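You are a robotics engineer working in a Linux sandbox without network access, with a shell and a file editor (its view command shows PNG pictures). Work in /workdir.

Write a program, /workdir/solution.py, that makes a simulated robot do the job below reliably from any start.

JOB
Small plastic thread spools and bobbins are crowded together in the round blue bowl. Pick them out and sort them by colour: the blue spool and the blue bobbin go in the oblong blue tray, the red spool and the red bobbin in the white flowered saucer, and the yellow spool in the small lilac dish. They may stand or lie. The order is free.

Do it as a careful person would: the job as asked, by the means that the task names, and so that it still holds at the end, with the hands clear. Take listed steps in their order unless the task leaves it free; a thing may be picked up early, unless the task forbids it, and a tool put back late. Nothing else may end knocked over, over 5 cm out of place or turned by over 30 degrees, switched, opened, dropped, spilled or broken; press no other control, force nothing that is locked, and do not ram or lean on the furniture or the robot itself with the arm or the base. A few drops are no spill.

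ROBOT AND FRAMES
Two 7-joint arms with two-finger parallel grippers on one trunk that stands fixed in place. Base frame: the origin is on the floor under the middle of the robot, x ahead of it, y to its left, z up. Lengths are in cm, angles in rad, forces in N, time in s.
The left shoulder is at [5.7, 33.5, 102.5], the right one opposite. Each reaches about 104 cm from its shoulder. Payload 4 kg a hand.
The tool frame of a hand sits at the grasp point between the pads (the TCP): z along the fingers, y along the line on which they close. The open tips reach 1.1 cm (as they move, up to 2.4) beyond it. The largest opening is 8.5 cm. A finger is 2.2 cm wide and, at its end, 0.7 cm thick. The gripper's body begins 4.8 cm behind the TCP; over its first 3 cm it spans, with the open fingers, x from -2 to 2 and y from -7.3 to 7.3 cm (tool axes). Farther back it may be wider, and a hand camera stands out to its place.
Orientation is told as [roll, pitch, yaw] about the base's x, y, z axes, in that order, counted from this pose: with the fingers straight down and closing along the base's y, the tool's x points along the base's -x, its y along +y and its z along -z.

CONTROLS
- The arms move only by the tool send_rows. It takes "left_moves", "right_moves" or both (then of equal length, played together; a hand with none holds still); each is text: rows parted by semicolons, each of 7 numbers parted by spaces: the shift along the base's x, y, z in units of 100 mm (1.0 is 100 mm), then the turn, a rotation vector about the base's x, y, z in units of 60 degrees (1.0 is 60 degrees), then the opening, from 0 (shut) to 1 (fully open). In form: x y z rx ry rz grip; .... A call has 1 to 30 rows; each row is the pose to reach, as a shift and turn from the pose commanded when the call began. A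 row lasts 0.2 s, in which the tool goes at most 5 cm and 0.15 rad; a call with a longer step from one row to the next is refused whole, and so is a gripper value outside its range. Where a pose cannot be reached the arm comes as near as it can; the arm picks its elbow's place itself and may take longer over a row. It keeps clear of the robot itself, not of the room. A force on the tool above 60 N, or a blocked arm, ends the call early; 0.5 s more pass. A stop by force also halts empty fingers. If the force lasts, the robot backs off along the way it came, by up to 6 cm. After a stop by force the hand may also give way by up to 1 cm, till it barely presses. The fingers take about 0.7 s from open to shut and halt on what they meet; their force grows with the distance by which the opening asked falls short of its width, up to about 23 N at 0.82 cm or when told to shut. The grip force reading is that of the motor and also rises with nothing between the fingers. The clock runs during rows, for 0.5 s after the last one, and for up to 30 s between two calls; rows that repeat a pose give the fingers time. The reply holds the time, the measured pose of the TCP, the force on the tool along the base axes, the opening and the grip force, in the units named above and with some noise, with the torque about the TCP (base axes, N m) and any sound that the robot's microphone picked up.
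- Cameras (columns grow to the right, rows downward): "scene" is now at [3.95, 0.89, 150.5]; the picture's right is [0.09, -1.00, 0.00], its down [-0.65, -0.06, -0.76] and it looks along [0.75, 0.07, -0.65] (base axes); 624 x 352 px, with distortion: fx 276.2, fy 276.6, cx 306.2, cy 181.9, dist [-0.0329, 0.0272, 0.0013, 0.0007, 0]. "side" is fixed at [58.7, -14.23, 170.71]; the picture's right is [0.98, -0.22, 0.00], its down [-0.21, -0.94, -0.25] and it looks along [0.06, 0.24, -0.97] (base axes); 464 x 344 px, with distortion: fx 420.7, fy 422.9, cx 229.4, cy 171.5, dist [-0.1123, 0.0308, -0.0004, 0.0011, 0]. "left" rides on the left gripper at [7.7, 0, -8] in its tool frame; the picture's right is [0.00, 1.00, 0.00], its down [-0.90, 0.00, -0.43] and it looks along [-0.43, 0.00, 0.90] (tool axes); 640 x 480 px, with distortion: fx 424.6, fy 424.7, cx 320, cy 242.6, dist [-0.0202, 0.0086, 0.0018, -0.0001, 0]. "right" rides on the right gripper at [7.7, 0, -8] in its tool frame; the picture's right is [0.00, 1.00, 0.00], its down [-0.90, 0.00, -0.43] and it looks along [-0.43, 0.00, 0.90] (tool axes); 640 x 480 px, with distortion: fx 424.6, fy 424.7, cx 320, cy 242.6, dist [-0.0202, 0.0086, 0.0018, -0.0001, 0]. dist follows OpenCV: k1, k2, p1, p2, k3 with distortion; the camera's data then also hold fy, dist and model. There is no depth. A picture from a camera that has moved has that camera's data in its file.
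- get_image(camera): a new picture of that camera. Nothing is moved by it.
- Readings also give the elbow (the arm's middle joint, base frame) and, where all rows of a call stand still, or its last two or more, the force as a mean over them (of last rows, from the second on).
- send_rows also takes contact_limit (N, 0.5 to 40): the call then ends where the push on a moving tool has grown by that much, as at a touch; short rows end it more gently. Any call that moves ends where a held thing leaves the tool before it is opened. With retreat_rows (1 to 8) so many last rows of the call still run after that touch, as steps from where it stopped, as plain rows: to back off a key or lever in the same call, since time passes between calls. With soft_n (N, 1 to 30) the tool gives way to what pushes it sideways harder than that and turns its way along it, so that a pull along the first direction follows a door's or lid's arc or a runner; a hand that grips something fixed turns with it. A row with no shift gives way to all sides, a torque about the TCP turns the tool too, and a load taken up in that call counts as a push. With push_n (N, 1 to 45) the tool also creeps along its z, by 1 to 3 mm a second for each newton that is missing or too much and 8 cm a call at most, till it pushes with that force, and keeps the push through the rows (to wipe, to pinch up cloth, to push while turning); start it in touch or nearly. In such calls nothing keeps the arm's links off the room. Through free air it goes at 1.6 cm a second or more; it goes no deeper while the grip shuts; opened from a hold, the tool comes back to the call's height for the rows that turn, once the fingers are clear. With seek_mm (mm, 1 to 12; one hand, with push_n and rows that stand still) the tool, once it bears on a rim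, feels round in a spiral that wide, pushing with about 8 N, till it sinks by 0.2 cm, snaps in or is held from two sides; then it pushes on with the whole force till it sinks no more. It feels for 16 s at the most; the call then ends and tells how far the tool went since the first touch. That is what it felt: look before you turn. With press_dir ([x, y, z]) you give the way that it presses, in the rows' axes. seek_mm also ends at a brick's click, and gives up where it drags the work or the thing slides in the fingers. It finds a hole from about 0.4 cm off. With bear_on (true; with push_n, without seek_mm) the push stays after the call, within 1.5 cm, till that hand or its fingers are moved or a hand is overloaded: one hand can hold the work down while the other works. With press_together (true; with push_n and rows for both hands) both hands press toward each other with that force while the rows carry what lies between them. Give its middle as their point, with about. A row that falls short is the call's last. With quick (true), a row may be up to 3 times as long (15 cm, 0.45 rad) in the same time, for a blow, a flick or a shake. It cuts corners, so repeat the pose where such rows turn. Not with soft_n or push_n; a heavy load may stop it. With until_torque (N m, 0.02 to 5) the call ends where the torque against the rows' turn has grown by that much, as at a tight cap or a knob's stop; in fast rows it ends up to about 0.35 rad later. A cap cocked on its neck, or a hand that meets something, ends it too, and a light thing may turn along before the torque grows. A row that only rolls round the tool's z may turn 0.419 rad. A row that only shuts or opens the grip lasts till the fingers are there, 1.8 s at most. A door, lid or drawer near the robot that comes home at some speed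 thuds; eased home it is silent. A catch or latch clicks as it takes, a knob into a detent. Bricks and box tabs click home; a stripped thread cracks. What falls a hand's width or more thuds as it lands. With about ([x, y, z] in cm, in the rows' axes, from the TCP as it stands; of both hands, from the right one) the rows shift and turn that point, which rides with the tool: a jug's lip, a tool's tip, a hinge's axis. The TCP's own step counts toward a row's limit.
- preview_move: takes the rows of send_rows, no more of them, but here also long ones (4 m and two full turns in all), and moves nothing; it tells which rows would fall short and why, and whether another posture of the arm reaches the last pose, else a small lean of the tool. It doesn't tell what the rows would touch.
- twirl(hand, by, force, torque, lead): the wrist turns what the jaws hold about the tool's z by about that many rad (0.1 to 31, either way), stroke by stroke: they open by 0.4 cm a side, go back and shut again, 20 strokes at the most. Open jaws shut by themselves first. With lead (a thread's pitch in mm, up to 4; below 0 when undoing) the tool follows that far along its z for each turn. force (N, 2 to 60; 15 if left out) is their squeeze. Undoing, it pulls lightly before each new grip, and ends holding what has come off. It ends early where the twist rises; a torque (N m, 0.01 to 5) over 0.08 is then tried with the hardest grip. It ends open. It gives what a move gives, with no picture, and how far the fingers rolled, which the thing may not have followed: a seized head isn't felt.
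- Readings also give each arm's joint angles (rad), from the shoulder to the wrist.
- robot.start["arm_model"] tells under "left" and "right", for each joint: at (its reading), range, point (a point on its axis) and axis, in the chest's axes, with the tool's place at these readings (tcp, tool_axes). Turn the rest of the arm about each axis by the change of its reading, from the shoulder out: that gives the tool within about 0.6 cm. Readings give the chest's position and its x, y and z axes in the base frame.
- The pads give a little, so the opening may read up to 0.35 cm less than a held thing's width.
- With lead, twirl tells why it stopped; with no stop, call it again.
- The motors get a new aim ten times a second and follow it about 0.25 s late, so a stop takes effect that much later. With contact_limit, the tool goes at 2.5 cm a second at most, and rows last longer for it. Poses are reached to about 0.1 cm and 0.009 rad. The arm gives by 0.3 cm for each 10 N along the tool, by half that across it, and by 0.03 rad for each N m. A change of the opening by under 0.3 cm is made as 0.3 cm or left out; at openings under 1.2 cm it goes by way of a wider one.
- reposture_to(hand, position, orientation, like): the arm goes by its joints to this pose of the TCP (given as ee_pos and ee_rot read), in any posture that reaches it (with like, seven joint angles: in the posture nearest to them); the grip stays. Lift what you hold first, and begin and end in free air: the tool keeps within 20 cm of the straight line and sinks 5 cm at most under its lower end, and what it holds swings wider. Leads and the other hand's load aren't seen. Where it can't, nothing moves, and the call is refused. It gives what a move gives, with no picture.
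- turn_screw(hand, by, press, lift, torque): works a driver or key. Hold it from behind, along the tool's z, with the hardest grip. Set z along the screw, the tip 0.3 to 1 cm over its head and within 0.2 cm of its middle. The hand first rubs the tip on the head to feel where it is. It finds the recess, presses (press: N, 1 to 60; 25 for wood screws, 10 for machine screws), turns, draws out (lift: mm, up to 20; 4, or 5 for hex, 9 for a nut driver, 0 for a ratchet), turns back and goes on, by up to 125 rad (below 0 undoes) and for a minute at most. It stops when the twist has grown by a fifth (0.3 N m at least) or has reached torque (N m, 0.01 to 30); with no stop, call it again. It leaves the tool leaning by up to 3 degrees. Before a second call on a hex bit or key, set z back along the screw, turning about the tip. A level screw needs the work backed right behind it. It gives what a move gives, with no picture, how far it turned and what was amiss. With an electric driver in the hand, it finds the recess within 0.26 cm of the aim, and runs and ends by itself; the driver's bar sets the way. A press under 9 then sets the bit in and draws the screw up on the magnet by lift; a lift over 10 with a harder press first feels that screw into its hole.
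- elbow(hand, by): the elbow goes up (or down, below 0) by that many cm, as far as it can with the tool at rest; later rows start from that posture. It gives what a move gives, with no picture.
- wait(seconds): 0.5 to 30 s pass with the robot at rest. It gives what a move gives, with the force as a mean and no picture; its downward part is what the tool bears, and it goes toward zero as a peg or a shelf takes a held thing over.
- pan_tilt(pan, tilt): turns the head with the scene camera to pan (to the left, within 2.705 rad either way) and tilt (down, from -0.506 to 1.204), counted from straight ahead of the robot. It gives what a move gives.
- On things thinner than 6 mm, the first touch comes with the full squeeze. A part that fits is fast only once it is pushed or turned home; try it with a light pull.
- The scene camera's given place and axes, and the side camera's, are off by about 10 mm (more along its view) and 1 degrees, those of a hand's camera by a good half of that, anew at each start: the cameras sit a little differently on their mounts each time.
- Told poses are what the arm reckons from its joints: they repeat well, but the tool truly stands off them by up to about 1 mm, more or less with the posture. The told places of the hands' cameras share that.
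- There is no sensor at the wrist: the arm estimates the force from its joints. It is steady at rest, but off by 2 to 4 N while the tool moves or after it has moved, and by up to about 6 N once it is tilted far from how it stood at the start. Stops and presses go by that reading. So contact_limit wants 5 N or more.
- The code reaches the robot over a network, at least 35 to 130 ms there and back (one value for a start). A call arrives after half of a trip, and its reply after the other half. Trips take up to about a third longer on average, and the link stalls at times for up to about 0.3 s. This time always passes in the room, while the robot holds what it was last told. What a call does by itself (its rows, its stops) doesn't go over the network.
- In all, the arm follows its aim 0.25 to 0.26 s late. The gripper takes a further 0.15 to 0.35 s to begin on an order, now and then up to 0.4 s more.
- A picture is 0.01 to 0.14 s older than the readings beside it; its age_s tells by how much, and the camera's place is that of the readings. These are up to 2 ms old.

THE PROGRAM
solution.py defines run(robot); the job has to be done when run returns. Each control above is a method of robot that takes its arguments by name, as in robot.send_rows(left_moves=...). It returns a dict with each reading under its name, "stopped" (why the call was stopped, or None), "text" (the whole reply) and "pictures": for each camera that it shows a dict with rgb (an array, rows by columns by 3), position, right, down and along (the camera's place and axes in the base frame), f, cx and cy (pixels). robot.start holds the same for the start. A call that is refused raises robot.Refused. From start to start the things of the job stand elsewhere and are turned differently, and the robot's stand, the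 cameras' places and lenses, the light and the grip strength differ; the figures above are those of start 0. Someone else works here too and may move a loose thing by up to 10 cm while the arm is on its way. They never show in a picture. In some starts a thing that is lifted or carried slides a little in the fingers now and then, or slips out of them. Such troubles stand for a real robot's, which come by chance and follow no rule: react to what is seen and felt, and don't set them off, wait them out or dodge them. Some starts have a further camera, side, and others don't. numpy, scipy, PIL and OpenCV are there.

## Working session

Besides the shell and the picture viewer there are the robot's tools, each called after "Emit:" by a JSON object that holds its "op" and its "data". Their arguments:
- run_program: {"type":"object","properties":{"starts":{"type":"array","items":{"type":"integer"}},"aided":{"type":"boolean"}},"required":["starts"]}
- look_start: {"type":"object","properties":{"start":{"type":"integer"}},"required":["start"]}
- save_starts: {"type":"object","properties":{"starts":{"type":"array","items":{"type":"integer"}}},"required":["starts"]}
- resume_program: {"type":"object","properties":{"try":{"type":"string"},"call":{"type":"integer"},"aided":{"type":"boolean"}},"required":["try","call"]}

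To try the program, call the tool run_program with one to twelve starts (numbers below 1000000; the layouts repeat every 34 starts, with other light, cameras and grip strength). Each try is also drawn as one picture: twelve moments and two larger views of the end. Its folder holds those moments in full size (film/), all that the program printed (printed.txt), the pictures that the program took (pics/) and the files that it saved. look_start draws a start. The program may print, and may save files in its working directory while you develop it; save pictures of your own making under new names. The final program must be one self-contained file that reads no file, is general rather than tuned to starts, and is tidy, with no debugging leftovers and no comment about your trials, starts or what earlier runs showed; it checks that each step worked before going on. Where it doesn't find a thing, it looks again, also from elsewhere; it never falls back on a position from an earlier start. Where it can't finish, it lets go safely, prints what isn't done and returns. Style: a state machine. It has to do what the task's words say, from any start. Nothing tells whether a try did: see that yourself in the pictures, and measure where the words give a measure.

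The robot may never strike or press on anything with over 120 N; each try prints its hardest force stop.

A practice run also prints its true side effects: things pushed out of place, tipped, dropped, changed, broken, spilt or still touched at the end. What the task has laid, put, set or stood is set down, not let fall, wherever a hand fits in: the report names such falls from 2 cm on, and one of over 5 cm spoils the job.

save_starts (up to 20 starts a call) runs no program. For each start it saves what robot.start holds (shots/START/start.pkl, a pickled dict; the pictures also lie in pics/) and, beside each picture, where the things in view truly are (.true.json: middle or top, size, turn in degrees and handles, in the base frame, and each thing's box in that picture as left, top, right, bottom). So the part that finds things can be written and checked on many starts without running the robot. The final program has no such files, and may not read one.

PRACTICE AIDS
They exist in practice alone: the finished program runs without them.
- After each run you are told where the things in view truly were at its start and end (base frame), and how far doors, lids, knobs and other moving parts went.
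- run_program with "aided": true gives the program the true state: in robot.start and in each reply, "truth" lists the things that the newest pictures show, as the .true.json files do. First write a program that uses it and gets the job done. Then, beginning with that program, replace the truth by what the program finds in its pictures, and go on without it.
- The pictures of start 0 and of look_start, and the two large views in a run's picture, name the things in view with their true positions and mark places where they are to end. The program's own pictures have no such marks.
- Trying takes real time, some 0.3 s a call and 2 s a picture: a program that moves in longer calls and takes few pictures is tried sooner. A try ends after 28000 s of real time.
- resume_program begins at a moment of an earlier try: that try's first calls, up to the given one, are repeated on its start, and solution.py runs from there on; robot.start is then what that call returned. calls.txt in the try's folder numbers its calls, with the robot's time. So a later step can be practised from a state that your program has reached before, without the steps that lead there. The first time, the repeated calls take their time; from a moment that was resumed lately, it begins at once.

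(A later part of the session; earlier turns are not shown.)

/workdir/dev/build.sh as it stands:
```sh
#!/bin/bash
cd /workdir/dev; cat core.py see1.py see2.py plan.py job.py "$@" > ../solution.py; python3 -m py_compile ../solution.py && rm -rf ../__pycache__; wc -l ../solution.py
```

```bash
cd /workdir; cat dev/plan.py
```

```text
# ------------------------------------------------------------------ planning

@dataclass
class Grip:
    """A way to take or leave a reel: the tool's pose and the opening with which it comes or goes."""
    pose: Pose
    opening: float
    clearance: float
    cost: float
    leeway: float = 1.4  # by which the tool may go lower to feel for the floor

    def still_fits(self, room):
        """Whether a clearance measured later is ample, or about as good as the planned one."""
        return room >= min(self.clearance, 0.4) - 0.25


class Planner:
    """Chooses one hand's poses for looking, picking, carrying and setting down."""

    def __init__(self, world, shoulder):
        self.world = world
        self.shoulder = shoulder

    def outward(self, point):
        return bearing_of(point - self.shoulder)

    def reaches(self, pose, lift=0.0):
        """Whether the arm gets there, and that much higher, with its elbow up and its wrist bent down."""
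        fingers = pose.axes[:, 2]
        for rise in {0.0, lift}:
            arm = pose.at + rise * UP - WRIST_TO_TCP * fingers - self.shoulder
            span = np.linalg.norm(arm)
            if not 35.0 < span < WRIST_REACH:
                return False
            droop = (math.acos((FOREARM ** 2 + span ** 2 - UPPER_ARM ** 2) / (2 * FOREARM * span))
                     - math.asin(arm[2] / span))
            if fingers @ (heading(bearing_of(arm)) * math.sin(droop) + UP * math.cos(droop)) > -0.27:
                return False
        return True

    def route(self, start, end):
        """Poses along a straight line, leaning more or less on the way where the arm needs it."""
        def within_reach(pose):
            options = (replace(pose, lean=pose.lean + more) for more in sorted(range(-24, 25, 3), key=abs))
            return next(filter(self.reaches, options), pose)

        line = [start.toward(end, sixths / 6) for sixths in range(1, 6)]
        return [end] if all(map(self.reaches, line)) else [*map(within_reach, line), end]

    def aimed(self, target, distance, swing, lean):
        """The pose of a given attitude whose camera has a target in the middle of its picture."""
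        pose = Pose(np.zeros(3), self.outward(target) + swing, lean)
        along = replace(pose, lean=lean - CAMERA_PITCH).axes[:, 2]
        return pose.shifted(target - distance * along - pose.place(CAMERA_AT))

    def viewpoint(self, target, eye):
        """A pose with the camera at `eye` and the target well within its picture, or None."""
        best, found = math.inf, None
        for swing, lean in itertools.product(range(-90, 91, 15), range(-5, 50, 5)):
            pose = Pose(np.zeros(3), self.outward(target) + swing, lean)
            sight = unit(target - eye) @ pose.axes
            above = math.degrees(math.atan2(sight[0], sight[2])) + CAMERA_PITCH
            aside = math.degrees(math.asin(sight[1]))
            cost = math.hypot(above, aside) + 0.1 * abs(swing)
            if -12 < above < 20 and abs(aside) < 27 and cost < best:
                pose = pose.shifted(eye - pose.place(CAMERA_AT))
                if pose.at[2] > self.world.table + SAFE_HEIGHT and self.reaches(pose):
                    best, found = cost, pose
        return found

    def overhead(self, target, height):
        """A pose that looks down on a target from as nearly straight above as the arm can, or None."""
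        eyes = (np.r_[(target - back * heading(self.outward(target)))[:2], self.world.table + height]
                for back in range(0, 26, 2))
        return next(filter(None, (self.viewpoint(target, eye) for eye in eyes)), None)

    def side_views(self, reel):
        """Poses that look at a reel's thread from the side, those that see most of it first."""
        options = []
        for azimuth in range(0, 360, 30):
            eye = np.r_[(reel.centre + 16.0 * heading(azimuth))[:2], self.world.table + 21.0]
            pose = self.viewpoint(reel.centre, eye)
            if pose:
                shown = thread_patch(reel, eye, self.world)[1].sum()
                options.append((0.001 * abs(pose.bearing - self.outward(pose.at)) - shown, pose))
        return [pose for _, pose in sorted(options, key=lambda option: option[0])]

    def swept_clearance(self, points, skip=None, wall_grace=0.15):
        """Clearance of points that come straight down to where they are."""
        swept = np.concatenate([points + rise * UP for rise in (0.0, 0.8, 1.8)], axis=-2)
        return self.world.clearance(swept, skip, wall_grace)

    def grasp_poses(self, reel):
        """Poses that have a reel squarely between the fingers, clear of the ground, each with a cost."""
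        u, v = across(reel.axis)
        width = reel.width
        tall = reel.kind == "spool" and reel.upright
        ground = self.world.ground(reel.centre)
        for angle in np.radians(np.arange(0, 360, 10)):
            closing = math.cos(angle) * u + math.sin(angle) * v
            swing = wrap(bearing_of(closing) + 90 - self.outward(reel.centre))
            if abs(closing[2]) > 0.4 or abs(swing) > 100:
                continue
            for lean, along in itertools.product(range(-5, 45, 5), (1.1, 1.7) if tall else (0.0,)):
                pose = Pose(reel.centre + along * np.sign(reel.axis[2]) * reel.axis,
                            self.outward(reel.centre) + swing, lean, -math.degrees(math.asin(closing[2])))
                fingers = pose.axes[:, 2]
                pose = pose.shifted(fingers * ((1.6 if tall else 1.1) - tip_reach(width)))
                sunk = ground + 0.2 - pose.place(gripper_points(width))[:, 2].min()
                pose = pose.shifted(max(sunk, 0) * UP)
                bite = (pose.at - reel.centre) @ fingers + tip_reach(width)
                if (tall or bite > (-0.2 if reel.upright else 0.3)) and self.reaches(pose, 8.0):
                    yield pose, along + 0.05 * abs(lean) + 0.06 * abs(pose.roll) + 0.006 * abs(swing)

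    def grasp(self, reel, vessel):
        """The best grip on a reel from which this hand can also set it down in a vessel, or None."""
        width = reel.width
        margins = (1.5, 0.9) if reel.kind == "spool" else (0.9, 0.6)
        shifts = np.array(list(itertools.product((0, -0.35, 0.35, -0.7, 0.7), (0, -0.4, 0.4))))
        best, deliverable = None, {}
        for pose, base_cost in sorted(self.grasp_poses(reel), key=lambda option: option[1]):
            if best and base_cost - 10 * (margins[0] / 2 + 0.1) - 1.0 > best.cost:
                break
            held = reel.in_hand(pose)
            attitude = tuple(np.round(held.axis, 2))
            if attitude not in deliverable:
                deliverable[attitude] = any(self.release_poses(held, vessel.spots()[:1], (0, -45, 45)))
            if not deliverable[attitude]:
                continue
            for margin in margins:
                aside = shifts[:, 1] * margin / 2
                offsets = shifts[:, :1] * heading(pose.bearing) + aside[:, None] * pose.axes[:, 1]
                fingers = pose.place(gripper_points(width + margin))
                gaps = self.swept_clearance(fingers + offsets[:, None], reel)
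                costs = (base_cost - 10 * np.minimum(gaps, margin / 2 + 0.1 - np.abs(aside))
                         - np.minimum(gaps, 1.0) + 4 * shifts[:, 0] ** 2)
                i = costs.argmin()
                if best is None or costs[i] < best.cost:
                    best = Grip(pose.shifted(offsets[i]), width + margin, gaps[i], costs[i])
        return best

    def release_poses(self, held, spots, swings):
        """Poses within reach in which the held reel stands on a spot or, failing that, lies on it."""
        slope = -math.degrees(math.atan2(held.axis[0], held.axis[2]))
        if -15 <= slope <= 50:
            tilts = (0,) if held.kind == "spool" else (0, 8, -8)
            attitudes = [(slope + tilt, 0, abs(tilt)) for tilt in tilts]
        else:
            level = (slope + 130) % 180 - 40
            leans = np.clip(level + np.array([0, 12, -12]), -15, 50)
            attitudes = [(lean, roll, abs(lean - level) + abs(roll))
                         for lean in leans for roll in (0, -12, 12)]
        for spot, swing, (lean, roll, tilt) in itertools.product(spots, swings, attitudes):
            pose = Pose(np.zeros(3), self.outward(spot) + swing, lean, roll)
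            placed = held.out_of_hand(pose)
            pose = pose.shifted(spot + placed.half_height * UP - placed.centre)
            if self.reaches(pose, 8.0):
                yield pose, 0.15 * tilt + 0.006 * abs(swing)

    def release(self, held, vessel, start, source, leave_room):
        """The best way from `start` to set the held reel down in a vessel, or None.

        To leave room for another reel, it is put on the side away from the `source` of both.
        Where opening fingers would jam between the walls, they stop a little short of the floor.
        """
        width = held.width
        body = held.points()
        ways = [(1.2, 0.0), (0.7, 0.0)] + [(0.6, short) for short in (0.4, 0.8, 1.2) if vessel.name == "dish"]
        aim = vessel.foot + 2.2 * leave_room * vessel.far_side(source)
        options = []
        for pose, cost in self.release_poses(held, vessel.spots(), range(-90, 91, 15)):
            cost += 0.004 * abs(pose.bearing - start.bearing)
            cost += np.linalg.norm((pose.place(held.centre) - aim)[:2]) * (0.7 if leave_room else 0.2)
            body_gap = min(self.swept_clearance(pose.place(body), wall_grace=1.0),
                           vessel.room_round(pose.place(body)) + 0.1)
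            for margin, short in ways:
                stop = pose.shifted(short * UP)
                finger_gap = self.swept_clearance(stop.place(gripper_points(width + margin)))
                gap = min(body_gap, finger_gap)
                jam_risk = max(0.3 - finger_gap, 0)
                merit = 10 * min(gap, 0.8) + min(gap, 1.4) + margin - 30 * jam_risk - 8 * short
                options.append(Grip(stop, width + margin, gap, cost - merit, 0.0 if short else 1.4))
        options = sorted(options, key=lambda option: option.cost)[:24]
        for option in options:
            option.cost += max(0.0, self.carry_height(start, option.pose, held) - option.pose.at[2] - 4.5)
        return min(options, key=lambda option: option.cost, default=None)

    def passing_height(self, start, end, points):
        """The lowest TCP height at which tool points pass over everything between two poses."""
        count = 2 + int(np.linalg.norm(end.at - start.at) + abs(end.bearing - start.bearing) / 10)
        path = np.vstack([start.toward(end, t).at_height(0).place(points) for t in np.linspace(0, 1, count)])
        height = self.world.table + 4.5 - path[:, 2].min()
        while self.world.clearance(path + height * UP) < 0.7:
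            height += 0.4
        return height

    def carry_height(self, start, end, held):
        return self.passing_height(start, end, np.vstack([held.points(), gripper_points(held.width)]))
```

```bash
cd /workdir; cat dev/job.py
```

```text
# ------------------------------------------------------------------ motion

class Arm:
    """One arm with its camera: moves it between poses and keeps its commanded pose."""

    def __init__(self, robot, name, world):
        self.robot, self.name, self.world = robot, name, world
        self.reading = robot.start
        model = robot.start["arm_model"][name]
        self.planner = Planner(world, np.add(model["point"][1], robot.start["chest position"]))
        self.lens = Lens()
        self.opening = self.read("opening")
        self.pose = self.measured_pose()
        self.parked = False

    def read(self, what):
        return self.reading[f"{self.name}_{what}"]

    def measured_pose(self):
        axes = Rotation.from_euler("xyz", self.read("ee_rot")).as_matrix() * [-1, 1, -1]
        bearing, roll, pitch = Rotation.from_matrix(axes * [1, -1, -1]).as_euler("ZXY", degrees=True)
        return Pose(np.array(self.read("ee_pos")), bearing, -pitch, roll)

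    def view(self):
        picture = self.robot.get_image(camera=self.name)["pictures"][self.name]
        return View(picture, self.lens, self.measured_pose(), self.read("opening"))

    def rows(self, poses):
        grip = min(1.0, self.opening / FULL_OPENING)
        rows = []
        for pose in poses:
            turn = Rotation.from_matrix(pose.axes @ self.pose.axes.T).as_rotvec(degrees=True)
            rows.append(" ".join(f"{n:.5f}" for n in [*(pose.at - self.pose.at) / 10, *turn / 60, grip]))
        return "; ".join(rows)

    def follow(self, poses, step=3.5, rest=0, **options):
        """Goes through poses in straight lines. Returns why it stopped short, or None."""
        self.parked = False
        path, last = [], self.pose
        for pose in poses:
            tilt = abs(pose.lean - last.lean) + abs(pose.roll - last.roll)
            turn = math.hypot(pose.bearing - last.bearing, tilt)
            count = max(1, math.ceil(np.linalg.norm(pose.at - last.at) / step), math.ceil(turn / 7.0))
            path += [last.toward(pose, (i + 1) / count) for i in range(count)]
            last = pose
        path += [last] * rest
        for first in range(0, len(path), 30):
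            part = path[first:first + 30]
            self.reading = self.robot.send_rows(**{f"{self.name}_moves": self.rows(part)}, **options)
            self.pose, measured = part[-1], self.measured_pose()
            way_missed = np.linalg.norm(measured.at - self.pose.at)
            turn_missed = Rotation.from_matrix(measured.axes @ self.pose.axes.T).magnitude()
            if self.reading["stopped"] or way_missed > 0.6 or turn_missed > 0.08:
                self.pose = measured
                return self.reading["stopped"] or "the arm fell short"
        return None

    def set_opening(self, opening):
        self.opening = opening
        return self.follow([self.pose], rest=2)

    def rise(self):
        """Draws the hand straight up, clear of everything on the table."""
        if self.world.table is not None and self.pose.at[2] < self.world.table + SAFE_HEIGHT - 0.1:
            self.follow([self.pose.at_height(self.world.table + SAFE_HEIGHT)], step=1.5)

    def travel(self, pose, opening=FULL_OPENING):
        """Takes the empty hand to a pose at a safe height. Returns whether it got there."""
        for _ in range(2):
            self.rise()
            self.opening = opening
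            if not self.follow(self.planner.route(self.pose, pose), rest=2):
                return True
            self.park()
        return False

    def park(self):
        """Takes the hand aside and puts the arm into its plain, elbow-up posture."""
        if self.parked:
            return
        home = Pose(np.array([48.0, 42.0 * HANDS[self.name], 103.0]), 0.0, 10.0)
        self.rise()
        if self.pose.at[2] < home.at[2] - 5:
            self.follow(self.planner.route(self.pose, home))
        posture = np.array([-math.radians(self.planner.outward(home.at)), 0.25, 0, 1.6, 0, 1.1, 0])
        orientation = Rotation.from_matrix(home.axes * [-1, 1, -1]).as_euler("xyz")
        for _ in range(5):
            off_posture = np.abs(self.read("joint angles") - posture).max() > 0.6
            if not off_posture and np.linalg.norm(self.pose.at - home.at) < 2:
                break
            try:
                self.reading = self.robot.reposture_to(
                    hand=self.name, position=home.at.tolist(), orientation=orientation.tolist(),
                    like=posture.tolist())
                self.pose = self.measured_pose()
                break
            except self.robot.Refused:
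                self.follow([self.pose.shifted((home.at - self.pose.at) / 2)])
        self.parked = True


# ------------------------------------------------------------------ the job

Option = namedtuple("Option", "job arm tight cost")


class Sorter:
    """The state machine. Each state is a method that returns the next state, or None at the end."""

    def __init__(self, robot):
        self.robot = robot
        self.world = World()
        self.arms = {name: Arm(robot, name, self.world) for name in HANDS}
        self.arm = None  # the one that is at work
        self.job = None
        self.reel = None  # the reel in question, while it is on the table
        self.held = None  # the same in the tool's frame, while it is in the hand
        self.grip = None
        self.release = None
        self.goal = None  # where the reel's vessel was last known to be
        self.repeats = 0  # of the present step, after something has changed
        self.picks = Counter()
        self.surveys = 0
        self.surveyed = None  # the middle of the part of the table that the survey has covered
        self.unsearched = None  # the rest of the present search, once one has begun
        self.checked = False

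    def run(self):
        state = self.survey
        try:
            for _ in range(MOST_STATES):
                state = state()
                if state is None:
                    break
        except self.robot.Refused as refusal:
            print("The robot refused a call:", refusal)
        self.finish()

    # ---- knowledge

    def reel_for(self, job):
        matches = [reel for reel in self.world.reels if (reel.kind, reel.colour) == (job.kind, job.colour)]
        return max(matches, key=lambda reel: reel.votes[job.colour], default=None)

    def colourless(self, kind):
        """The reels of a kind whose thread has not been seen well enough yet."""
        return [reel for reel in self.world.reels if reel.kind == kind and not reel.colour]

    def is_done(self, job):
        reel, vessel = self.reel_for(job), self.world.vessels.get(job.vessel)
        return bool(reel and vessel and vessel.holds(reel.centre))

    def needs_moving(self, job):
        """Whether a reel is not in its vessel, or juts out over the rim of one in which it could lie flat."""
        if not self.is_done(job):
            return True
        juts_out = self.world.vessels[job.vessel].room_round(self.reel_for(job).points()) < -0.6
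        return juts_out and job.vessel != "dish" and self.picks[job] < 4

    def infer_last_colour(self, kind):
        """If all reels of a kind but one are known by colour, and one colour is missing, it is that one's."""
        missing = [job.colour for job in JOBS if job.kind == kind and not self.reel_for(job)]
        unknown = self.colourless(kind)
        if len(missing) == len(unknown) == 1 and unknown[0].inspections and not unknown[0].votes["green"]:
            unknown[0].votes[missing[0]] += LEAST_VOTES

    def pick_options(self, job):
        """The hands that can do a job as things stand now."""
        reel, vessel = self.reel_for(job), self.world.vessels[job.vessel]
        for arm in self.arms.values():
            grip = arm.planner.grasp(reel, vessel)
            if grip:
                stretch = np.linalg.norm(vessel.foot - arm.planner.shoulder)
                yield Option(job, arm, grip.clearance <= 0.1, grip.cost + 0.1 * stretch)

    def search_points(self):
        """The points to look at for what is missing: under the hand first, then the table round the bowl."""
        here = np.r_[self.arm.pose.at[:2], self.world.table]
        bowl = self.world.vessels.get("bowl")
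        middle = bowl.foot if bowl else self.surveyed
        grid = [middle + (x, y, 0.0) for x in (0.0, 12.0) for y in (-32.0, -16.0, 0.0, 16.0, 32.0)]
        return [here] + sorted(grid, key=lambda point: np.linalg.norm(point - here))

    # ---- shared actions

    def use(self, arm):
        for other in self.arms.values():
            if other is not arm:
                other.park()
        self.arm = arm

    def nearer_arm(self, point):
        return min(self.arms.values(), key=lambda arm: np.linalg.norm(arm.planner.shoulder - point)
                   - 4.0 * (arm is self.arm))

    def look(self):
        """Takes a picture and learns from it. Returns the reels that it shows on the table."""
        view = self.arm.view()
        if self.held:
            carried = self.held.out_of_hand(view.tool)
            self.held.votes.update(thread_votes(view, carried, self.world))
            view.paint(view.free, carried.points(), 14)
        return absorb(self.world, view)

    def look_down_at(self, point, height=23.0):
        pose = self.arm.planner.overhead(point, height)
        return self.look() if pose and self.arm.travel(pose) else []

    def confirm(self, reel, shown):
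        """Whether a close look has shown a reel; if not, the reel is struck out, to be searched for anew."""
        if reel not in shown and reel in self.world.reels:
            self.world.reels.remove(reel)
        return reel in shown

    def still_holds(self):
        slipped_out = "left the tool" in str(self.arm.reading["stopped"])
        return self.arm.read("opening") > self.held.width - 0.5 and not slipped_out

    def carry_to(self, pose):
        """Takes the held reel over a pose, no higher than it must. Returns why it stopped short, or None."""
        arm = self.arm
        height = arm.planner.carry_height(arm.pose, pose, self.held)
        start = arm.pose.at_height(height)
        return arm.follow([start] + arm.planner.route(start, pose.at_height(height)), step=2.0, rest=2)

    def lower_to_touch(self, grip):
        """Lowers the held reel until it bears. Returns how far above the grip's pose that was."""
        arm, pose = self.arm, grip.pose
        if not arm.follow([pose.shifted(1.0 * UP)], step=0.5, contact_limit=6):
            arm.follow([pose.shifted(-grip.leeway * UP)], step=0.2, contact_limit=5)
        return np.linalg.norm((arm.pose.at - pose.at)[:2]) + arm.pose.at[2] - pose.at[2]

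    def let_go(self, opening):
        self.reel = self.held.out_of_hand(self.arm.pose)
        self.held = None
        self.world.reels.append(self.reel)
        self.arm.set_opening(opening)
        self.arm.rise()

    # ---- states

    def survey(self):
        """Looks over the table with both hands, and finds its height and the cameras' true mounts."""
        self.surveys += 1
        if self.surveys > 3:
            return None
        ahead = (62.0, 66.0, 57.0)[self.surveys - 1]
        views, middle = [], None
        for arm in self.arms.values():
            arm.park()
        for name, side in HANDS.items():
            self.use(self.arms[name])
            arm = self.arm
            arm.lens = Lens()
            for aside in (24.0, 6.0):
                if not arm.travel(Pose(np.array([ahead, side * aside, 104.0]), -15.0 * side, 32.0)):
                    return self.survey
                views.append(arm.view())
            self.world.table = table_height(*views) if middle is None else middle[2]
            if self.world.table is None:
                return self.survey
            middle = np.array([ahead + 5.0, 0.0, self.world.table])
            for swing, lean in ((-70.0 * side, 42.0), (0.0, 10.0), (70.0 * side, 42.0)):
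                pose = arm.planner.aimed(middle, 28.0, swing, lean)
                if arm.planner.reaches(pose) and arm.travel(pose):
                    views.append(arm.view())
        table = calibrate(views, middle)
        if table is None:
            return self.survey
        self.world.table, self.surveyed = table, middle
        for view in sorted(views, key=lambda view: -view.at[2]):
            absorb(self.world, view)
        return self.choose

    def choose(self):
        """Picks the next reel and the hand for it, or decides what has to be looked at first."""
        for kind in REEL_SIZE:
            self.infer_last_colour(kind)
        waiting = [job for job in JOBS if self.needs_moving(job) and self.picks[job] < MOST_PICKS]
        options = []
        for job in waiting:
            reel, vessel = self.reel_for(job), self.world.vessels.get(job.vessel)
            if reel and vessel:
                options += self.pick_options(job)
                if not all(option.tight for option in options):
                    break
                continue
            unknown = [other for other in self.colourless(job.kind) if other.inspections < 3]
            if unknown and not reel:
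                self.reel = min(unknown, key=lambda other: other.inspections)
                return self.inspect
            if self.unsearched is None:
                self.unsearched = self.search_points()
            if self.unsearched:
                return self.search
        if not options:
            return None if self.checked else self.check
        best = min(options, key=lambda option: (option.tight, option.cost))
        self.job, self.reel = best.job, self.reel_for(best.job)
        self.picks[self.job] += 1
        self.checked, self.unsearched = False, None
        self.use(best.arm)
        return self.approach

    def inspect(self):
        """Looks at a reel from the side to see the colour of its thread."""
        self.use(self.nearer_arm(self.reel.centre))
        poses = self.arm.planner.side_views(self.reel)
        if poses and self.arm.travel(poses[2 * self.reel.inspections % len(poses)]):
            self.look()
        self.reel.inspections += 1
        return self.choose

    def search(self):
        """Looks at the next part of the table for what is missing."""
        point = self.unsearched.pop(0)
        self.use(self.nearer_arm(point))
        self.look_down_at(point, 30.0)
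        return self.choose

    def approach(self):
        """Takes a close look at the reel and its neighbours from above."""
        self.repeats = 0
        shown = self.look_down_at(self.reel.centre, 23.0 + 2.5 * ((self.picks[self.job] - 1) % 3))
        return self.hover if self.confirm(self.reel, shown) else self.choose

    def hover(self):
        """Brings the open fingers over the reel, and makes sure that nothing has been moved meanwhile."""
        arm, reel = self.arm, self.reel
        vessel = self.world.vessels.get(self.job.vessel)
        grip = arm.planner.grasp(reel, vessel) if vessel else None
        self.repeats += 1
        if grip is None or self.repeats > 3:
            return self.choose
        fingers = gripper_points(grip.opening)
        aimed_at, self.goal = reel.centre, vessel.foot
        if not arm.travel(grip.pose.at_height(self.world.table + SAFE_HEIGHT), grip.opening):
            return self.choose
        self.look()
        if reel is not self.reel_for(self.job) or self.job.vessel not in self.world.vessels:
            return self.choose
        shift = (reel.centre - aimed_at) * (1, 1, 0)
        self.grip = replace(grip, pose=grip.pose.shifted(shift))
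        room = arm.planner.swept_clearance(self.grip.pose.place(fingers), reel)
        return self.descend if np.linalg.norm(shift) < 0.6 and grip.still_fits(room) else self.hover

    def descend(self):
        """Lowers the fingers round the reel, feeling for anything in their way."""
        arm, pose = self.arm, self.grip.pose
        clear = arm.planner.passing_height(pose, pose, gripper_points(self.grip.opening))
        if arm.follow([pose.at_height(min(clear, arm.pose.at[2])), pose], step=0.6, contact_limit=6):
            if np.linalg.norm(arm.pose.at - pose.at) > (1.0 if self.reel.kind == "spool" else 0.45):
                arm.rise()
                return self.choose
            arm.follow([arm.pose.shifted(0.2 * UP)])
        return self.grasp

    def grasp(self):
        """Shuts the fingers and checks by their opening that they have the reel."""
        arm = self.arm
        arm.set_opening(0.0)
        if not -0.45 < arm.read("opening") - self.reel.width < 0.3:
            arm.set_opening(self.grip.opening)
            arm.rise()
            return self.choose
        held = self.reel.in_hand(arm.pose)
        self.held = replace(held, centre=held.centre * (1, 0, 1), axis=unit(held.axis * (1, 0, 1)),
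                            votes=Counter({self.job.colour: LEAST_VOTES}))
        self.grip = replace(self.grip, pose=arm.pose)
        self.world.reels.remove(self.reel)
        return self.lift

    def lift(self):
        """Lifts the reel just clear of the rim, and looks at how it sits and at its colour."""
        arm = self.arm
        self.repeats = 0
        height = self.world.table + 4.5 - arm.pose.at_height(0).place(self.held.points())[:, 2].min()
        stopped = arm.follow([arm.pose.at_height(height)], step=1.2, rest=1)
        if not self.still_holds():
            return self.recover
        if stopped:
            return self.put_back
        self.look()
        return self.carry if self.held.colour == self.job.colour else self.put_back

    def carry(self):
        """Carries the reel over its place, and makes sure that the vessel is still where it was."""
        arm, name = self.arm, self.job.vessel
        self.repeats += 1
        if self.repeats > 7:
            return self.put_back
        vessel = self.world.vessels.get(name)
        if vessel is None or np.linalg.norm(vessel.foot - self.goal) > 1.5:
            return self.look_again
        more_to_come = any(job.vessel == name and job != self.job and not self.is_done(job) for job in JOBS)
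        self.release = arm.planner.release(self.held, vessel, arm.pose, self.grip.pose.at, more_to_come)
        if self.release is None:
            return self.put_back
        stopped = self.carry_to(self.release.pose)
        if not self.still_holds():
            return self.recover
        if stopped:
            return self.put_back
        self.look()
        if not vessel.stands_like(self.world.vessels.get(name)):
            return self.carry
        load = np.vstack([gripper_points(self.release.opening), self.held.points()])
        room = arm.planner.swept_clearance(self.release.pose.place(load), wall_grace=1.0)
        return self.set_down if self.release.still_fits(room) else self.carry

    def look_again(self):
        """Something has changed at the vessel: looks down on it and its contents, the reel in the hand."""
        arm, name = self.arm, self.job.vessel
        if name in self.world.vessels:
            self.goal = self.world.vessels[name].foot
        pose = arm.planner.overhead(self.goal - 5.0 * heading(arm.planner.outward(self.goal)), 28.0)
        if pose and not self.carry_to(pose):
            arm.follow([pose], step=2.0, rest=2)
        if not self.still_holds():
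            return self.recover
        self.look()
        return self.carry if name in self.world.vessels else self.put_back

    def set_down(self):
        """Lowers the reel until the vessel bears it, and lets go."""
        too_high = self.lower_to_touch(self.release) > 1.4
        if not self.still_holds():
            return self.recover
        if too_high:  # something is in the way, or the reel has slid down in the fingers
            self.held = replace(self.held, centre=self.held.centre - 1.1 * UP @ self.arm.pose.axes)
            return self.look_again
        self.let_go(self.release.opening)
        return self.verify

    def put_back(self):
        """Sets the reel down where it was taken from."""
        self.carry_to(self.grip.pose)
        if self.still_holds():
            self.lower_to_touch(self.grip)
        if not self.still_holds():
            return self.recover
        self.let_go(self.grip.opening)
        return self.verify

    def recover(self):
        """The reel has left the fingers: draws the hand clear and looks at what lies below."""
        self.held = None
        self.arm.rise()
        self.look_down_at(self.arm.pose.at, 27.0)
        return self.choose

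    def verify(self):
        """Looks at the reel that was just set down."""
        self.look_down_at(self.reel.centre)
        return self.choose

    def check(self):
        """Looks once more at every reel that counts as sorted; one that is not seen there no longer does."""
        shown = []
        for job in sorted(JOBS, key=lambda job: job.vessel == "saucer"):
            reel = self.reel_for(job)
            if self.is_done(job) and reel not in shown:
                self.use(self.nearer_arm(reel.centre))
                shown += self.look_down_at(reel.centre)
                self.confirm(reel, shown)
        self.checked, self.unsearched = True, None
        return self.choose

    def finish(self):
        """Leaves the hands empty and clear, and reports."""
        try:
            if self.held:
                self.put_back()
            for arm in self.arms.values():
                arm.park()
        except self.robot.Refused as refusal:
            print("The robot refused a call:", refusal)
        undone = [f"the {job.colour} {job.kind} is not seen in the {job.vessel}"
                  for job in JOBS if not self.is_done(job)]
        print("Not done: " + "; ".join(undone) + "." if undone else "All five are sorted.")


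def run(robot):
    Sorter(robot).run()
```

```bash
cd /workdir; dev/build.sh; awk 'length>110' solution.py | wc -l; grep -nE "truth|aided|open\(|pickle|imwrite|HOOK|print\(" solution.py; cat dev/see1.py
```

```text
1470 ../solution.py
0
1122:            print("The robot refused a call:", refusal)
1463:            print("The robot refused a call:", refusal)
1466:        print("Not done: " + "; ".join(undone) + "." if undone else "All five are sorted.")


# ------------------------------------------------------------------ pictures

@dataclass(eq=False)
class Lens:
    """What has been learnt about one hand camera: its turn and shift on the mount, its colour cast."""
    mount: np.ndarray = field(default_factory=lambda: np.zeros(6))
    gain: np.ndarray = field(default_factory=lambda: np.ones(3))


class Chart:
    """A square grid on a level plane; columns run along x and rows along y."""

    def __init__(self, middle, width, cell):
        self.cell, self.size = cell, int(width / cell)
        self.corner = middle - np.array([width / 2, width / 2, 0])

    def point(self, column, row):
        return self.corner + np.array([column, row, 0]) * self.cell


def sample(image, pixels):
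    values = cv2.remap(image, np.array(pixels, np.float32, order="C", ndmin=3), None, cv2.INTER_LINEAR)
    return values.reshape(pixels.shape[:-1] + image.shape[2:])


class View:
    """One picture of a hand camera, freed of distortion, with the means to measure in it."""

    def __init__(self, picture, lens, tool, opening):
        self.lens, self.tool, self.opening = lens, tool, opening
        self.matrix = np.array([[picture["f"], 0, picture["cx"]],
                                [0, picture.get("fy", picture["f"]), picture["cy"]], [0, 0, 1]])
        self.raw = cv2.undistort(picture["rgb"], self.matrix, np.array(picture.get("dist", np.zeros(5))))
        self.told_axes = np.array([picture["right"], picture["down"], picture["along"]]).T
        self.told_at = np.array(picture["position"])
        self.develop()

    def remount(self):
        self.axes = self.told_axes @ Rotation.from_rotvec(self.lens.mount[:3]).as_matrix()
        self.at = self.told_at + self.told_axes @ self.lens.mount[3:]

    def develop(self):
        """Applies what is known of the lens, and marks the pixels that the fingers leave free."""
        self.remount()
        self.rgb = cv2.GaussianBlur((self.raw * self.lens.gain).astype(np.float32), (0, 0), 0.7)
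        self.free = np.zeros(self.raw.shape[:2], np.float32)
        self.free[2:-2, 2:-2] = 1
        fingers = gripper_points(self.opening)[:-4]
        for part in (fingers[fingers[:, 1] > 0], fingers[fingers[:, 1] <= 0]):
            self.paint(self.free, self.tool.place(part), 8 if self.lens.mount.any() else 35)
        self.shade = np.log(self.rgb + 10)
        hue, saturation, value = cv2.split(cv2.cvtColor(self.rgb / 255, cv2.COLOR_RGB2HSV))
        saturation = saturation * (value > 0.06)
        self.threads = {colour: np.float32((np.abs(wrap(hue - middle)) < leeway) & (saturation > least))
                        for colour, (middle, leeway, least) in THREAD_HUES.items()}

    def paint(self, mask, points, margin):
        """Clears a mask within the outline of some points and a margin of pixels round it."""
        hull = cv2.convexHull(np.clip(self.pixels(points), -2000, 2000).astype(np.int32))
        cv2.fillConvexPoly(mask, hull, 0)
        cv2.polylines(mask, [hull], True, 0, 2 * margin)

    def pixels(self, points):
        rays = (points - self.at) @ self.axes @ self.matrix.T
        return rays[..., :2] / np.maximum(rays[..., 2:], 0.5)

    def scale(self, point):
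        """Pixels to the cm at a point."""
        return self.matrix[0, 0] / max(1.0, (point - self.at) @ self.axes[:, 2])

    def slope(self, point):
        """How far the line of sight to a point is off the vertical."""
        return math.degrees(math.acos(unit(self.at - point)[2]))

    def frames(self, points):
        return sample(self.free, self.pixels(points)) > 0.99

    def on_level(self, pixels, height):
        rays = np.c_[pixels, np.ones(len(pixels))] @ np.linalg.inv(self.matrix).T @ self.axes.T
        return self.at + rays * ((height - self.at[2]) / np.minimum(rays[:, 2:], -0.05))

    def middle(self, height):
        return self.on_level(self.matrix[None, :2, 2], height)[0]

    def chart(self, height, cell):
        """A chart of what the picture shows of a level."""
        middle = self.middle(height)
        return Chart(middle, 2.0 * np.linalg.norm(middle - self.at), cell)

    def from_above(self, image, chart):
        """An image as it would look from straight above if everything lay on the chart's level."""
        to_rays = np.column_stack([chart.cell * np.eye(3)[:, :2], chart.corner - self.at])
        return cv2.warpPerspective(image, self.matrix @ self.axes.T @ to_rays, (chart.size, chart.size),
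                                   flags=cv2.INTER_LINEAR | cv2.WARP_INVERSE_MAP)


# ------------------------------------------------------------------ calibration on the table's grain

def wood_mask(view):
    red, green, blue = cv2.split(cv2.GaussianBlur(view.rgb, (0, 0), 1.3))
    wood = (red > 1.25 * blue + 4) & (red > 0.95 * green) & (red > 45) & (view.free > 0)
    return cv2.erode(wood.astype(np.uint8), np.ones((7, 7), np.uint8)).astype(np.float32)


def grain(view, chart):
    """The fine pattern of the bare table top from above, and where it is valid."""
    mask = wood_mask(view)
    shade = view.from_above(np.log(view.raw.mean(2, dtype=np.float32) + 10) * mask, chart)
    weight = view.from_above(mask, chart)
    fine, coarse = (cv2.GaussianBlur(shade, (0, 0), s) / (cv2.GaussianBlur(weight, (0, 0), s) + 1e-4)
                    for s in (1.0, 4.0))
    return (fine - coarse) * (weight > 0.99), weight > 0.99


def table_height(first, second):
    """The level on which the grain of two views coincides, or None."""
    lowest_camera = min(first.at[2], second.at[2])
    best, height = 0.25, None
    for level in np.arange(lowest_camera - 65, lowest_camera - 15, 0.4):
        chart = Chart((first.middle(level) + second.middle(level)) / 2, 45, 0.2)
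        (a, valid_a), (b, valid_b) = grain(first, chart), grain(second, chart)
        both = valid_a & valid_b
        if both.sum() > 2000:
            match = cv2.matchTemplate(a * both, (b * both)[2:-2, 2:-2], cv2.TM_CCORR_NORMED).max()
            if match > best:
                best, height = match, level
    return height


def grain_matches(first, second, chart, reach, half=20):
    """Pairs of chart points at which two charts of the grain show the same patch."""
    pairs = []
    span = half + reach
    for row in range(span, chart.size - span, 24):
        for column in range(span, chart.size - span, 24):
            patch = np.s_[row - half:row + half + 1, column - half:column + half + 1]
            if min(first[1][patch].mean(), second[1][patch].mean()) < 0.85:
                continue
            window = second[0][row - span:row + span + 1, column - span:column + span + 1]
            score = cv2.matchTemplate(window, first[0][patch], cv2.TM_CCOEFF_NORMED)
            r, c = np.unravel_index(score.argmax(), score.shape)
            if score[r, c] < 0.65 or min(r, c) == 0 or max(r, c) == 2 * reach:
                continue
            s = score[r - 1:r + 2, c - 1:c + 2]
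            twist = (s[2, 2] + s[0, 0] - s[2, 0] - s[0, 2]) / 4
            curve = np.array([[s[1, 2] + s[1, 0] - 2 * s[1, 1], twist],
                              [twist, s[2, 1] + s[0, 1] - 2 * s[1, 1]]])
            if np.linalg.eigvalsh(curve)[1] < -0.006:
                fine = np.linalg.solve(curve, [s[1, 0] - s[1, 2], s[0, 1] - s[2, 1]]) / 2
                pairs.append((chart.point(column, row),
                              chart.point(column + c - reach + fine[0], row + r - reach + fine[1])))
    return np.array(pairs)


def calibrate(views, middle):
    """Fits the lenses so that all views show the grain near a point of the table in the same place.

    Returns the table's height, or None if the views do not agree well enough.
    """
    lenses = list(dict.fromkeys(view.lens for view in views))
    guess = np.r_[np.zeros(6 * len(lenses)), middle[2]]
    links = []

    def misfit(x):
        mounts = x[:-1].reshape(-1, 6)
        for lens, mount in zip(lenses, mounts):
            lens.mount = mount
        for view in views:
            view.remount()
        gaps = [(a.on_level(in_a, x[-1]) - b.on_level(in_b, x[-1]))[:, :2].ravel()
                * min(1, 4 / len(in_a) ** 0.5) for a, in_a, b, in_b in links]
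        return np.concatenate([*gaps, 3 * mounts[:, :3].ravel(), 0.05 * mounts[:, 3:].ravel()])

    for reach in (28, 10, 4):
        misfit(guess)
        chart = Chart(np.r_[middle[:2], guess[-1]], 60, 0.1)
        grains = [grain(view, chart) for view in views]
        links.clear()
        for (a, grain_a), (b, grain_b) in itertools.combinations(zip(views, grains), 2):
            pairs = grain_matches(grain_a, grain_b, chart, reach)
            if len(pairs) >= 3:
                links.append((a, a.pixels(pairs[:, 0]), b, b.pixels(pairs[:, 1])))
        if len(links) < len(views):
            return None
        guess = least_squares(misfit, guess, loss="soft_l1", f_scale=0.05, x_scale="jac", max_nfev=30).x
    if np.median(np.abs(misfit(guess))) > 0.08:
        return None
    for lens in lenses:
        wood = np.vstack([view.raw[wood_mask(view) > 0] for view in views if view.lens is lens])
        lens.gain = WOOD_COLOUR / np.median(wood, axis=0)
    for view in views:
        view.develop()
    return guess[-1]
```

```bash
cd /workdir; cat dev/see2.py
```

```text
# ------------------------------------------------------------------ outlines

def trace_edges(view, image, points, tangents, reach):
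    """Looks square to an outline, up to `reach` off it, for the strongest step in an image.

    Returns each step's pixel, the direction looked along, and the step's height (NaN if not in view).
    """
    start = view.pixels(points)
    normals = (view.pixels(points + 0.05 * tangents) - start)[:, ::-1] * [1, -1]
    normals /= np.linalg.norm(normals, axis=1, keepdims=True) + 1e-9
    span = math.ceil(reach * view.scale(points.mean(0)) + 1.5)
    steps = np.arange(-span, span + 0.1, 0.5)
    probes = start[:, None] + steps[:, None] * normals[:, None]
    values = np.atleast_3d(sample(image, probes))
    rise = np.linalg.norm(values[:, 6:] - values[:, :-6], axis=2)
    seen = sample(view.free, probes).min(1) > 0.99
    return start + steps[3 + rise.argmax(1), None] * normals, normals, np.where(seen, rise.max(1), np.nan)


def fit_outline(view, image, outline, guess, reaches, least_step, prior=lambda x: []):
    """Fits the parameters of an outline to the edges in an image, looking less far in each round.

    outline(x) gives points, their tangents, and which of them face the camera.
    Returns the parameters, the share of points in view, and the share of those that lie on an edge.
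    """
    def misses(x):
        return ((view.pixels(outline(x)[0]) - found) * normals).sum(1) / view.scale(points.mean(0))

    for reach in [*reaches, None]:
        points, tangents, shown = outline(guess)
        found, normals, rise = trace_edges(view, image, points, tangents, reach or 0.3)
        strong = shown & (rise > least_step)
        if reach and strong.sum() >= 8:
            guess = least_squares(lambda x: np.r_[misses(x)[strong], prior(x)], guess,
                                  loss="cauchy", f_scale=reach / 4, max_nfev=8).x
    in_view = (shown & np.isfinite(rise)).sum()
    return guess, in_view / shown.sum(), (strong & (np.abs(misses(guess)) < 0.15)).sum() / max(in_view, 1)


# ------------------------------------------------------------------ finding vessels

def vessel_outline(vessel, view):
    """A vessel's silhouette: its rim or, where the outer wall shows, its foot."""
    turn = np.array([heading(vessel.yaw), heading(vessel.yaw + 90)])
    around = 6.0 * np.array([heading(angle)[:2] for angle in range(0, 360, 5)])
    core = np.clip(around, np.negative(VESSEL_CORE[vessel.name]), VESSEL_CORE[vessel.name])
    normals = (around - core) / np.linalg.norm(around - core, axis=1, keepdims=True) @ turn
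    radius, height = vessel.wall[-1]
    rim = vessel.foot + core @ turn + radius * normals + (height - 0.1) * UP
    foot = vessel.foot + core @ turn + VESSEL_FOOT[vessel.name] * normals
    foot_shows = ((view.on_level(view.pixels(foot), rim[0, 2]) - rim) * normals).sum(1) > 0
    return np.where(foot_shows[:, None], foot, rim), np.cross(UP, normals), np.ones(len(rim), bool)


def locate_vessel(view, name, table, warmth):
    """The place where a patch of the vessel's shape and tint stands out most from the wood, or None."""
    chart = view.chart(table + VESSEL_WALL[name][-1][1], 0.25)
    red, green, blue = cv2.split(np.log(view.rgb + 5))
    redness, leeway, blueness, darkest, brightest = VESSEL_TINT[name]
    tinted = ((np.hypot((red - green - redness) / leeway, (blue - green - blueness) / 0.15) < 1)
              & (view.rgb[..., 1] > darkest) & (view.rgb[..., 1] < brightest))
    tinted, evidence = (view.from_above(image.astype(np.float32) * view.free, chart)
                        for image in (tinted, 0.5 * tinted + np.where(warmth < 0.08, 0.5, -1.0)))
    grid = chart.cell * np.dstack([*np.mgrid[-36:37, -36:37][::-1], np.zeros((73, 73))])
    best, found = 0.5, None
    for yaw in range(0, 180, 10) if any(VESSEL_CORE[name]) else (0,):
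        out = Vessel(name, np.zeros(3), yaw).from_core(grid) - VESSEL_WALL[name][-1][0]
        inside, around = (np.float32(part / part.sum()) for part in (out < 0, (out > 0) & (out < 1.4)))
        score = cv2.filter2D(evidence, -1, inside - around, borderType=cv2.BORDER_CONSTANT)
        score *= cv2.filter2D(tinted, -1, inside, borderType=cv2.BORDER_CONSTANT) > 0.22
        _, top, _, where = cv2.minMaxLoc(score)
        if top > best:
            best, found = top, Vessel(name, np.r_[chart.point(*where)[:2], table], yaw)
    return found


def fit_vessel(view, warmth, rough, reaches):
    """The vessel fitted to the edges near a rough place, with the shares that fit_outline gives."""
    def build(x):
        yaw = rough.yaw + 10 * x[2] * any(VESSEL_CORE[rough.name])
        return Vessel(rough.name, rough.foot + (x[0], x[1], 0), yaw)

    x, in_view, on_edge = fit_outline(view, warmth, lambda x: vessel_outline(build(x), view),
                                      np.zeros(3), reaches, 0.035, lambda x: 0.03 * x)
    return build(x), in_view, on_edge


def update_vessel(world, view, name):
    """Enters a vessel where this view shows it, or strikes it out if its known place is seen to be bare."""
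    red, _, blue = cv2.split(view.rgb)
    warmth = (red - blue) / (red + blue + 160)
    known, to_beat = world.vessels.get(name), 0.0
    if known and view.slope(known.foot) < 45:
        fitted, in_view, on_edge = fit_vessel(view, warmth, known, (0.5, 0.3))
        to_beat = in_view * on_edge + 0.15
        if min(in_view, on_edge) > 0.62:
            world.vessels[name] = fitted
        elif in_view > 0.35 and on_edge < 0.4 and view.slope(known.foot) < 35:
            del world.vessels[name]
    rough = locate_vessel(view, name, world.table, warmth)
    if rough and view.slope(rough.foot) < 45:
        fitted, in_view, on_edge = fit_vessel(view, warmth, rough, (1.0, 0.5, 0.3))
        if min(in_view, on_edge) > 0.62 and in_view * on_edge > to_beat:
            world.vessels[name] = fitted


# ------------------------------------------------------------------ finding reels

def face_outline(reel, radius):
    """A circle on the upper flange of a standing reel."""
    points = reel.ring(reel.size.length / 2, radius)
    return points, np.cross(UP, points - reel.centre) / radius, np.ones(len(points), bool)


def near_arc(reel, eye, along, radius, half_angle, count=9):
    """The part of a circle round a reel's axis that faces an eye, with its tangents."""
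    side = unit(np.cross(reel.axis, eye - reel.centre))
    angles = np.radians(np.linspace(-half_angle, half_angle, count))[:, None]
    outward = np.cos(angles) * np.cross(side, reel.axis) + np.sin(angles) * side
    return reel.centre + along * reel.axis + radius * outward, np.cross(reel.axis, outward)


def thread_outline(reel, eye, fringe=0.0):
    """The border of a reel's thread as an eye sees it: an arc at each flange, and both sides.

    The sides fade into their surroundings, so they may seem to lie out or in by a `fringe`.
    """
    radius, length = reel.size.thread_radius, reel.size.thread_length
    parts = [near_arc(reel, eye, end * length / 2, radius, 55) for end in (-1, 1)]
    parts += [(near_arc(reel, eye, level * length, radius + fringe, 87, 2)[0], [reel.axis] * 2)
              for level in np.linspace(-0.35, 0.35, 6)]
    points, tangents = (np.vstack(part) for part in zip(*parts))
    return points, tangents, np.ones(len(points), bool)


def thread_patch(reel, eye, world):
    """Points on a reel's thread, and the area that each of them shows to an eye."""
    radius, length = reel.size.thread_radius, reel.size.thread_length
    levels = np.linspace(-0.42, 0.42, 9) * length
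    points = np.vstack([reel.ring(level, radius) for level in levels])
    along = np.repeat(levels, len(points) // len(levels))
    sight = unit(eye - reel.centre)
    facing = (points - reel.centre - along[:, None] * reel.axis) @ sight / radius
    rise = sight @ reel.axis
    clear_of_flange = (length / 2 - along * np.sign(rise)) * facing > 0.15 * abs(rise)
    shown = (facing > 0.1) & clear_of_flange & world.in_sight(points, eye, reel)
    return points, facing * shown * 2 * np.pi * radius * length / len(points)


def thread_votes(view, reel, world):
    """For each colour, the area in pixels that it takes of the reel's thread in this view."""
    points, area = thread_patch(reel, view.at, world)
    area = area * view.frames(points) * view.scale(reel.centre) ** 2
    pixels = view.pixels(points)
    return Counter({colour: area @ sample(mask, pixels) for colour, mask in view.threads.items()})


def dark_holes(view, height):
    """Points of a level where a small dark spot is ringed by grey or white."""
    chart = view.chart(height, 0.08)
    distance = np.hypot(*np.mgrid[-9:10, -9:10]) * chart.cell
    face = cv2.erode(view.from_above(view.rgb.min(2) * view.free, chart),
                     ((distance > 0.47) & (distance < 0.68)).astype(np.uint8))
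    hole = cv2.GaussianBlur(view.from_above(view.rgb.mean(2), chart), (0, 0), 1.5)
    contrast = (face - hole) / (face + 20) * (face > 35)
    rows, columns = np.nonzero((contrast > 0.12) & (contrast == cv2.dilate(contrast, np.ones((11, 11)))))
    return [chart.point(columns[i], rows[i]) for i in np.argsort(-contrast[rows, columns])[:20]]


def standing_reels(view, world):
    """The reels that stand on a flange, found by the bore and the rim of the upper one."""
    seeds = dark_holes(view, world.table + 3.5)
    seeds += [reel.centre + reel.half_height * UP for reel in world.reels if reel.upright]
    found = []
    for seed in filter(view.frames, seeds):
        best, choice = 0.5, None
        for kind, size in REEL_SIZE.items():
            top = view.on_level(view.pixels(seed[None]), world.table + size.length)[0]
            top = view.on_level(view.pixels(seed[None]), world.ground(top) + size.length)[0]

            def build(x):
                return Reel(kind, np.r_[x, top[2] - size.length / 2], UP)

            x, _, on_bore = fit_outline(view, view.shade, lambda x: face_outline(build(x), size.bore),
                                        top[:2], (0.2, 0.1), 0.2)
            _, in_view, on_rim = fit_outline(view, view.shade, lambda x: face_outline(build(x), size.radius),
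                                             x, (), 0.06)
            if on_rim > best and on_rim + on_bore > 1.25 and in_view > 0.5 and view.slope(top) < 52:
                best, choice = on_rim, build(x)
        if choice and all(np.linalg.norm(choice.centre - other.centre) > 1.2 for other in found):
            found.append(choice)
    return found


def has_flanges(view, world, reel):
    """Whether the picture shows pale, colourless plastic where the reel's flanges would be."""
    along = (reel.size.length + reel.size.thread_length) / 4
    points = np.vstack([near_arc(reel, view.at, end * along, reel.size.radius, 50)[0] for end in (-1, 1)])
    colours = sample(view.rgb, view.pixels(points))
    pale = colours.min(1) > np.maximum(0.62 * colours.max(1), 40)
    return pale.sum() >= 0.6 * max(world.in_sight(points, view.at, reel).sum(), 9)


def fallen_reel(view, world, kind, patch):
    """The lying or leaning reel that best explains a patch of thread colour, or None."""
    blob = np.argwhere(patch)[:, ::-1]
    spread = view.on_level(blob, world.table + 1.5)
    middle = spread.mean(0)
    long_way = bearing_of(np.linalg.eigh(np.cov(spread[:, :2].T))[1][:, 1])
    soft_patch = cv2.GaussianBlur(patch, (0, 0), 1.0)

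    def overlap(reel):
        points, shown = thread_patch(reel, view.at, world)
        both = shown @ sample(patch, view.pixels(points))
        return both / (shown.sum() + max(len(blob) / view.scale(points.mean(0)) ** 2 - both, 0))

    best, found = 0.55, None
    for turn, pitch in itertools.product((0, 90), np.radians((0, -17, 17, -33, 33, -48, 48, 88))):
        def build(x):
            """x holds the place, the yaw in units of 20 degrees, and the fringe."""
            reel = Reel(kind, middle, heading(20 * x[2]) * math.cos(pitch) + UP * math.sin(pitch))
            return replace(reel, centre=np.r_[x[:2], world.ground(middle) + reel.half_height])

        x = np.array([*middle[:2], (long_way + turn) / 20, 0.0])
        drawn = view.pixels(thread_outline(build(x), view.at)[0]).mean(0)
        x[:2] += np.subtract(*view.on_level(np.array([blob.mean(0), drawn]), build(x).centre[2]))[:2]
        if overlap(build(x)) < 0.45:
            continue
        x, _, on_edge = fit_outline(view, soft_patch, lambda x: thread_outline(build(x), view.at, x[3]),
                                    x, (0.6, 0.3, 0.2), 0.3, lambda x: [0.3 * x[3]])
        reel = build(x)
        at_rest = pitch == 0 or reel.upright or world.clearance(reel.points()) < 0.8
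        score = overlap(reel) * (0.7 + 0.3 * on_edge) + 0.03 * (pitch == 0)
        if at_rest and score > best:
            best, found = score, reel
    plausible = found and not found.upright and view.frames(found.points()).mean() > 0.9
    return found if plausible and has_flanges(view, world, found) else None


def fallen_reels(view, world):
    """The job's reels that do not stand, found by patches of thread that no standing reel accounts for."""
    world = replace(world, reels=[reel for reel in world.reels if reel.upright])
    open_ground = view.free.copy()
    for reel in world.reels:
        if view.slope(reel.centre) < 70:
            view.paint(open_ground, reel.points(), 3)
    border = cv2.dilate(1 - view.free, np.ones((7, 7))) > 0
    found = []
    for kind, colour, _ in JOBS:
        full_area = 2 * REEL_SIZE[kind].thread_radius * REEL_SIZE[kind].thread_length
        patches = np.uint8(view.threads[colour] * open_ground)
        patches = cv2.morphologyEx(patches, cv2.MORPH_OPEN, np.ones((3, 3)))
        count, labels, stats, middles = cv2.connectedComponentsWithStats(patches)
        for label in range(1, count):
            middle = view.on_level(middles[label][None], world.table + 1.5)[0]
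            share = stats[label, cv2.CC_STAT_AREA] / view.scale(middle) ** 2 / full_area
            if 0.4 < share < 1.8 and view.slope(middle) < 45 and not border[labels == label].any():
                found.append(fallen_reel(view, world, kind, np.float32(labels == label)))
    return [reel for reel in found if reel]


def proves_gone(view, world, reel):
    """Whether a view that has not found a reel shows its place plainly, and none of its thread there."""
    points, area = thread_patch(reel, view.at, world)
    in_view = area @ view.frames(points)
    coloured = thread_votes(view, reel, world)[reel.colour] / view.scale(reel.centre) ** 2
    half_side = reel.size.thread_radius * reel.size.thread_length
    if view.slope(reel.centre) > 40 or coloured > max(0.4 * in_view, 0.1 * half_side):
        return False
    if not reel.upright:
        return in_view > half_side
    top = reel.centre + reel.half_height * UP + 0.9 * np.array([heading(a) for a in range(0, 360, 45)])
    return view.frames(top).all() and world.in_sight(top, view.at, reel).all()


def update_reels(world, view, seen, standing):
    """Merges the standing, or the fallen, reels of a view into the world. Returns their entries."""
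    entries = []
    for reel in seen:
        same = next((known for known in world.reels if known.kind == reel.kind and known not in entries
                     and np.linalg.norm(known.centre - reel.centre) < 1.0), None)
        if same:
            same.centre, same.axis = reel.centre, reel.axis
        else:
            world.reels.append(reel)
        entries.append(same or reel)
    for known in [reel for reel in world.reels if reel not in entries]:
        displaced = any(known.distance(entry.spine()).min() < 0.3 for entry in entries)
        if displaced or (known.upright == standing and proves_gone(view, world, known)):
            world.reels.remove(known)
    return entries


def absorb(world, view):
    """Brings the world up to date with a view. Returns the reels that it shows."""
    for name in VESSEL_WALL:
        update_vessel(world, view, name)
    shown = update_reels(world, view, standing_reels(view, world), True)
    shown += update_reels(world, view, fallen_reels(view, world), False)
    for reel in shown:
        reel.votes.update(thread_votes(view, reel, world))
    return shown
```

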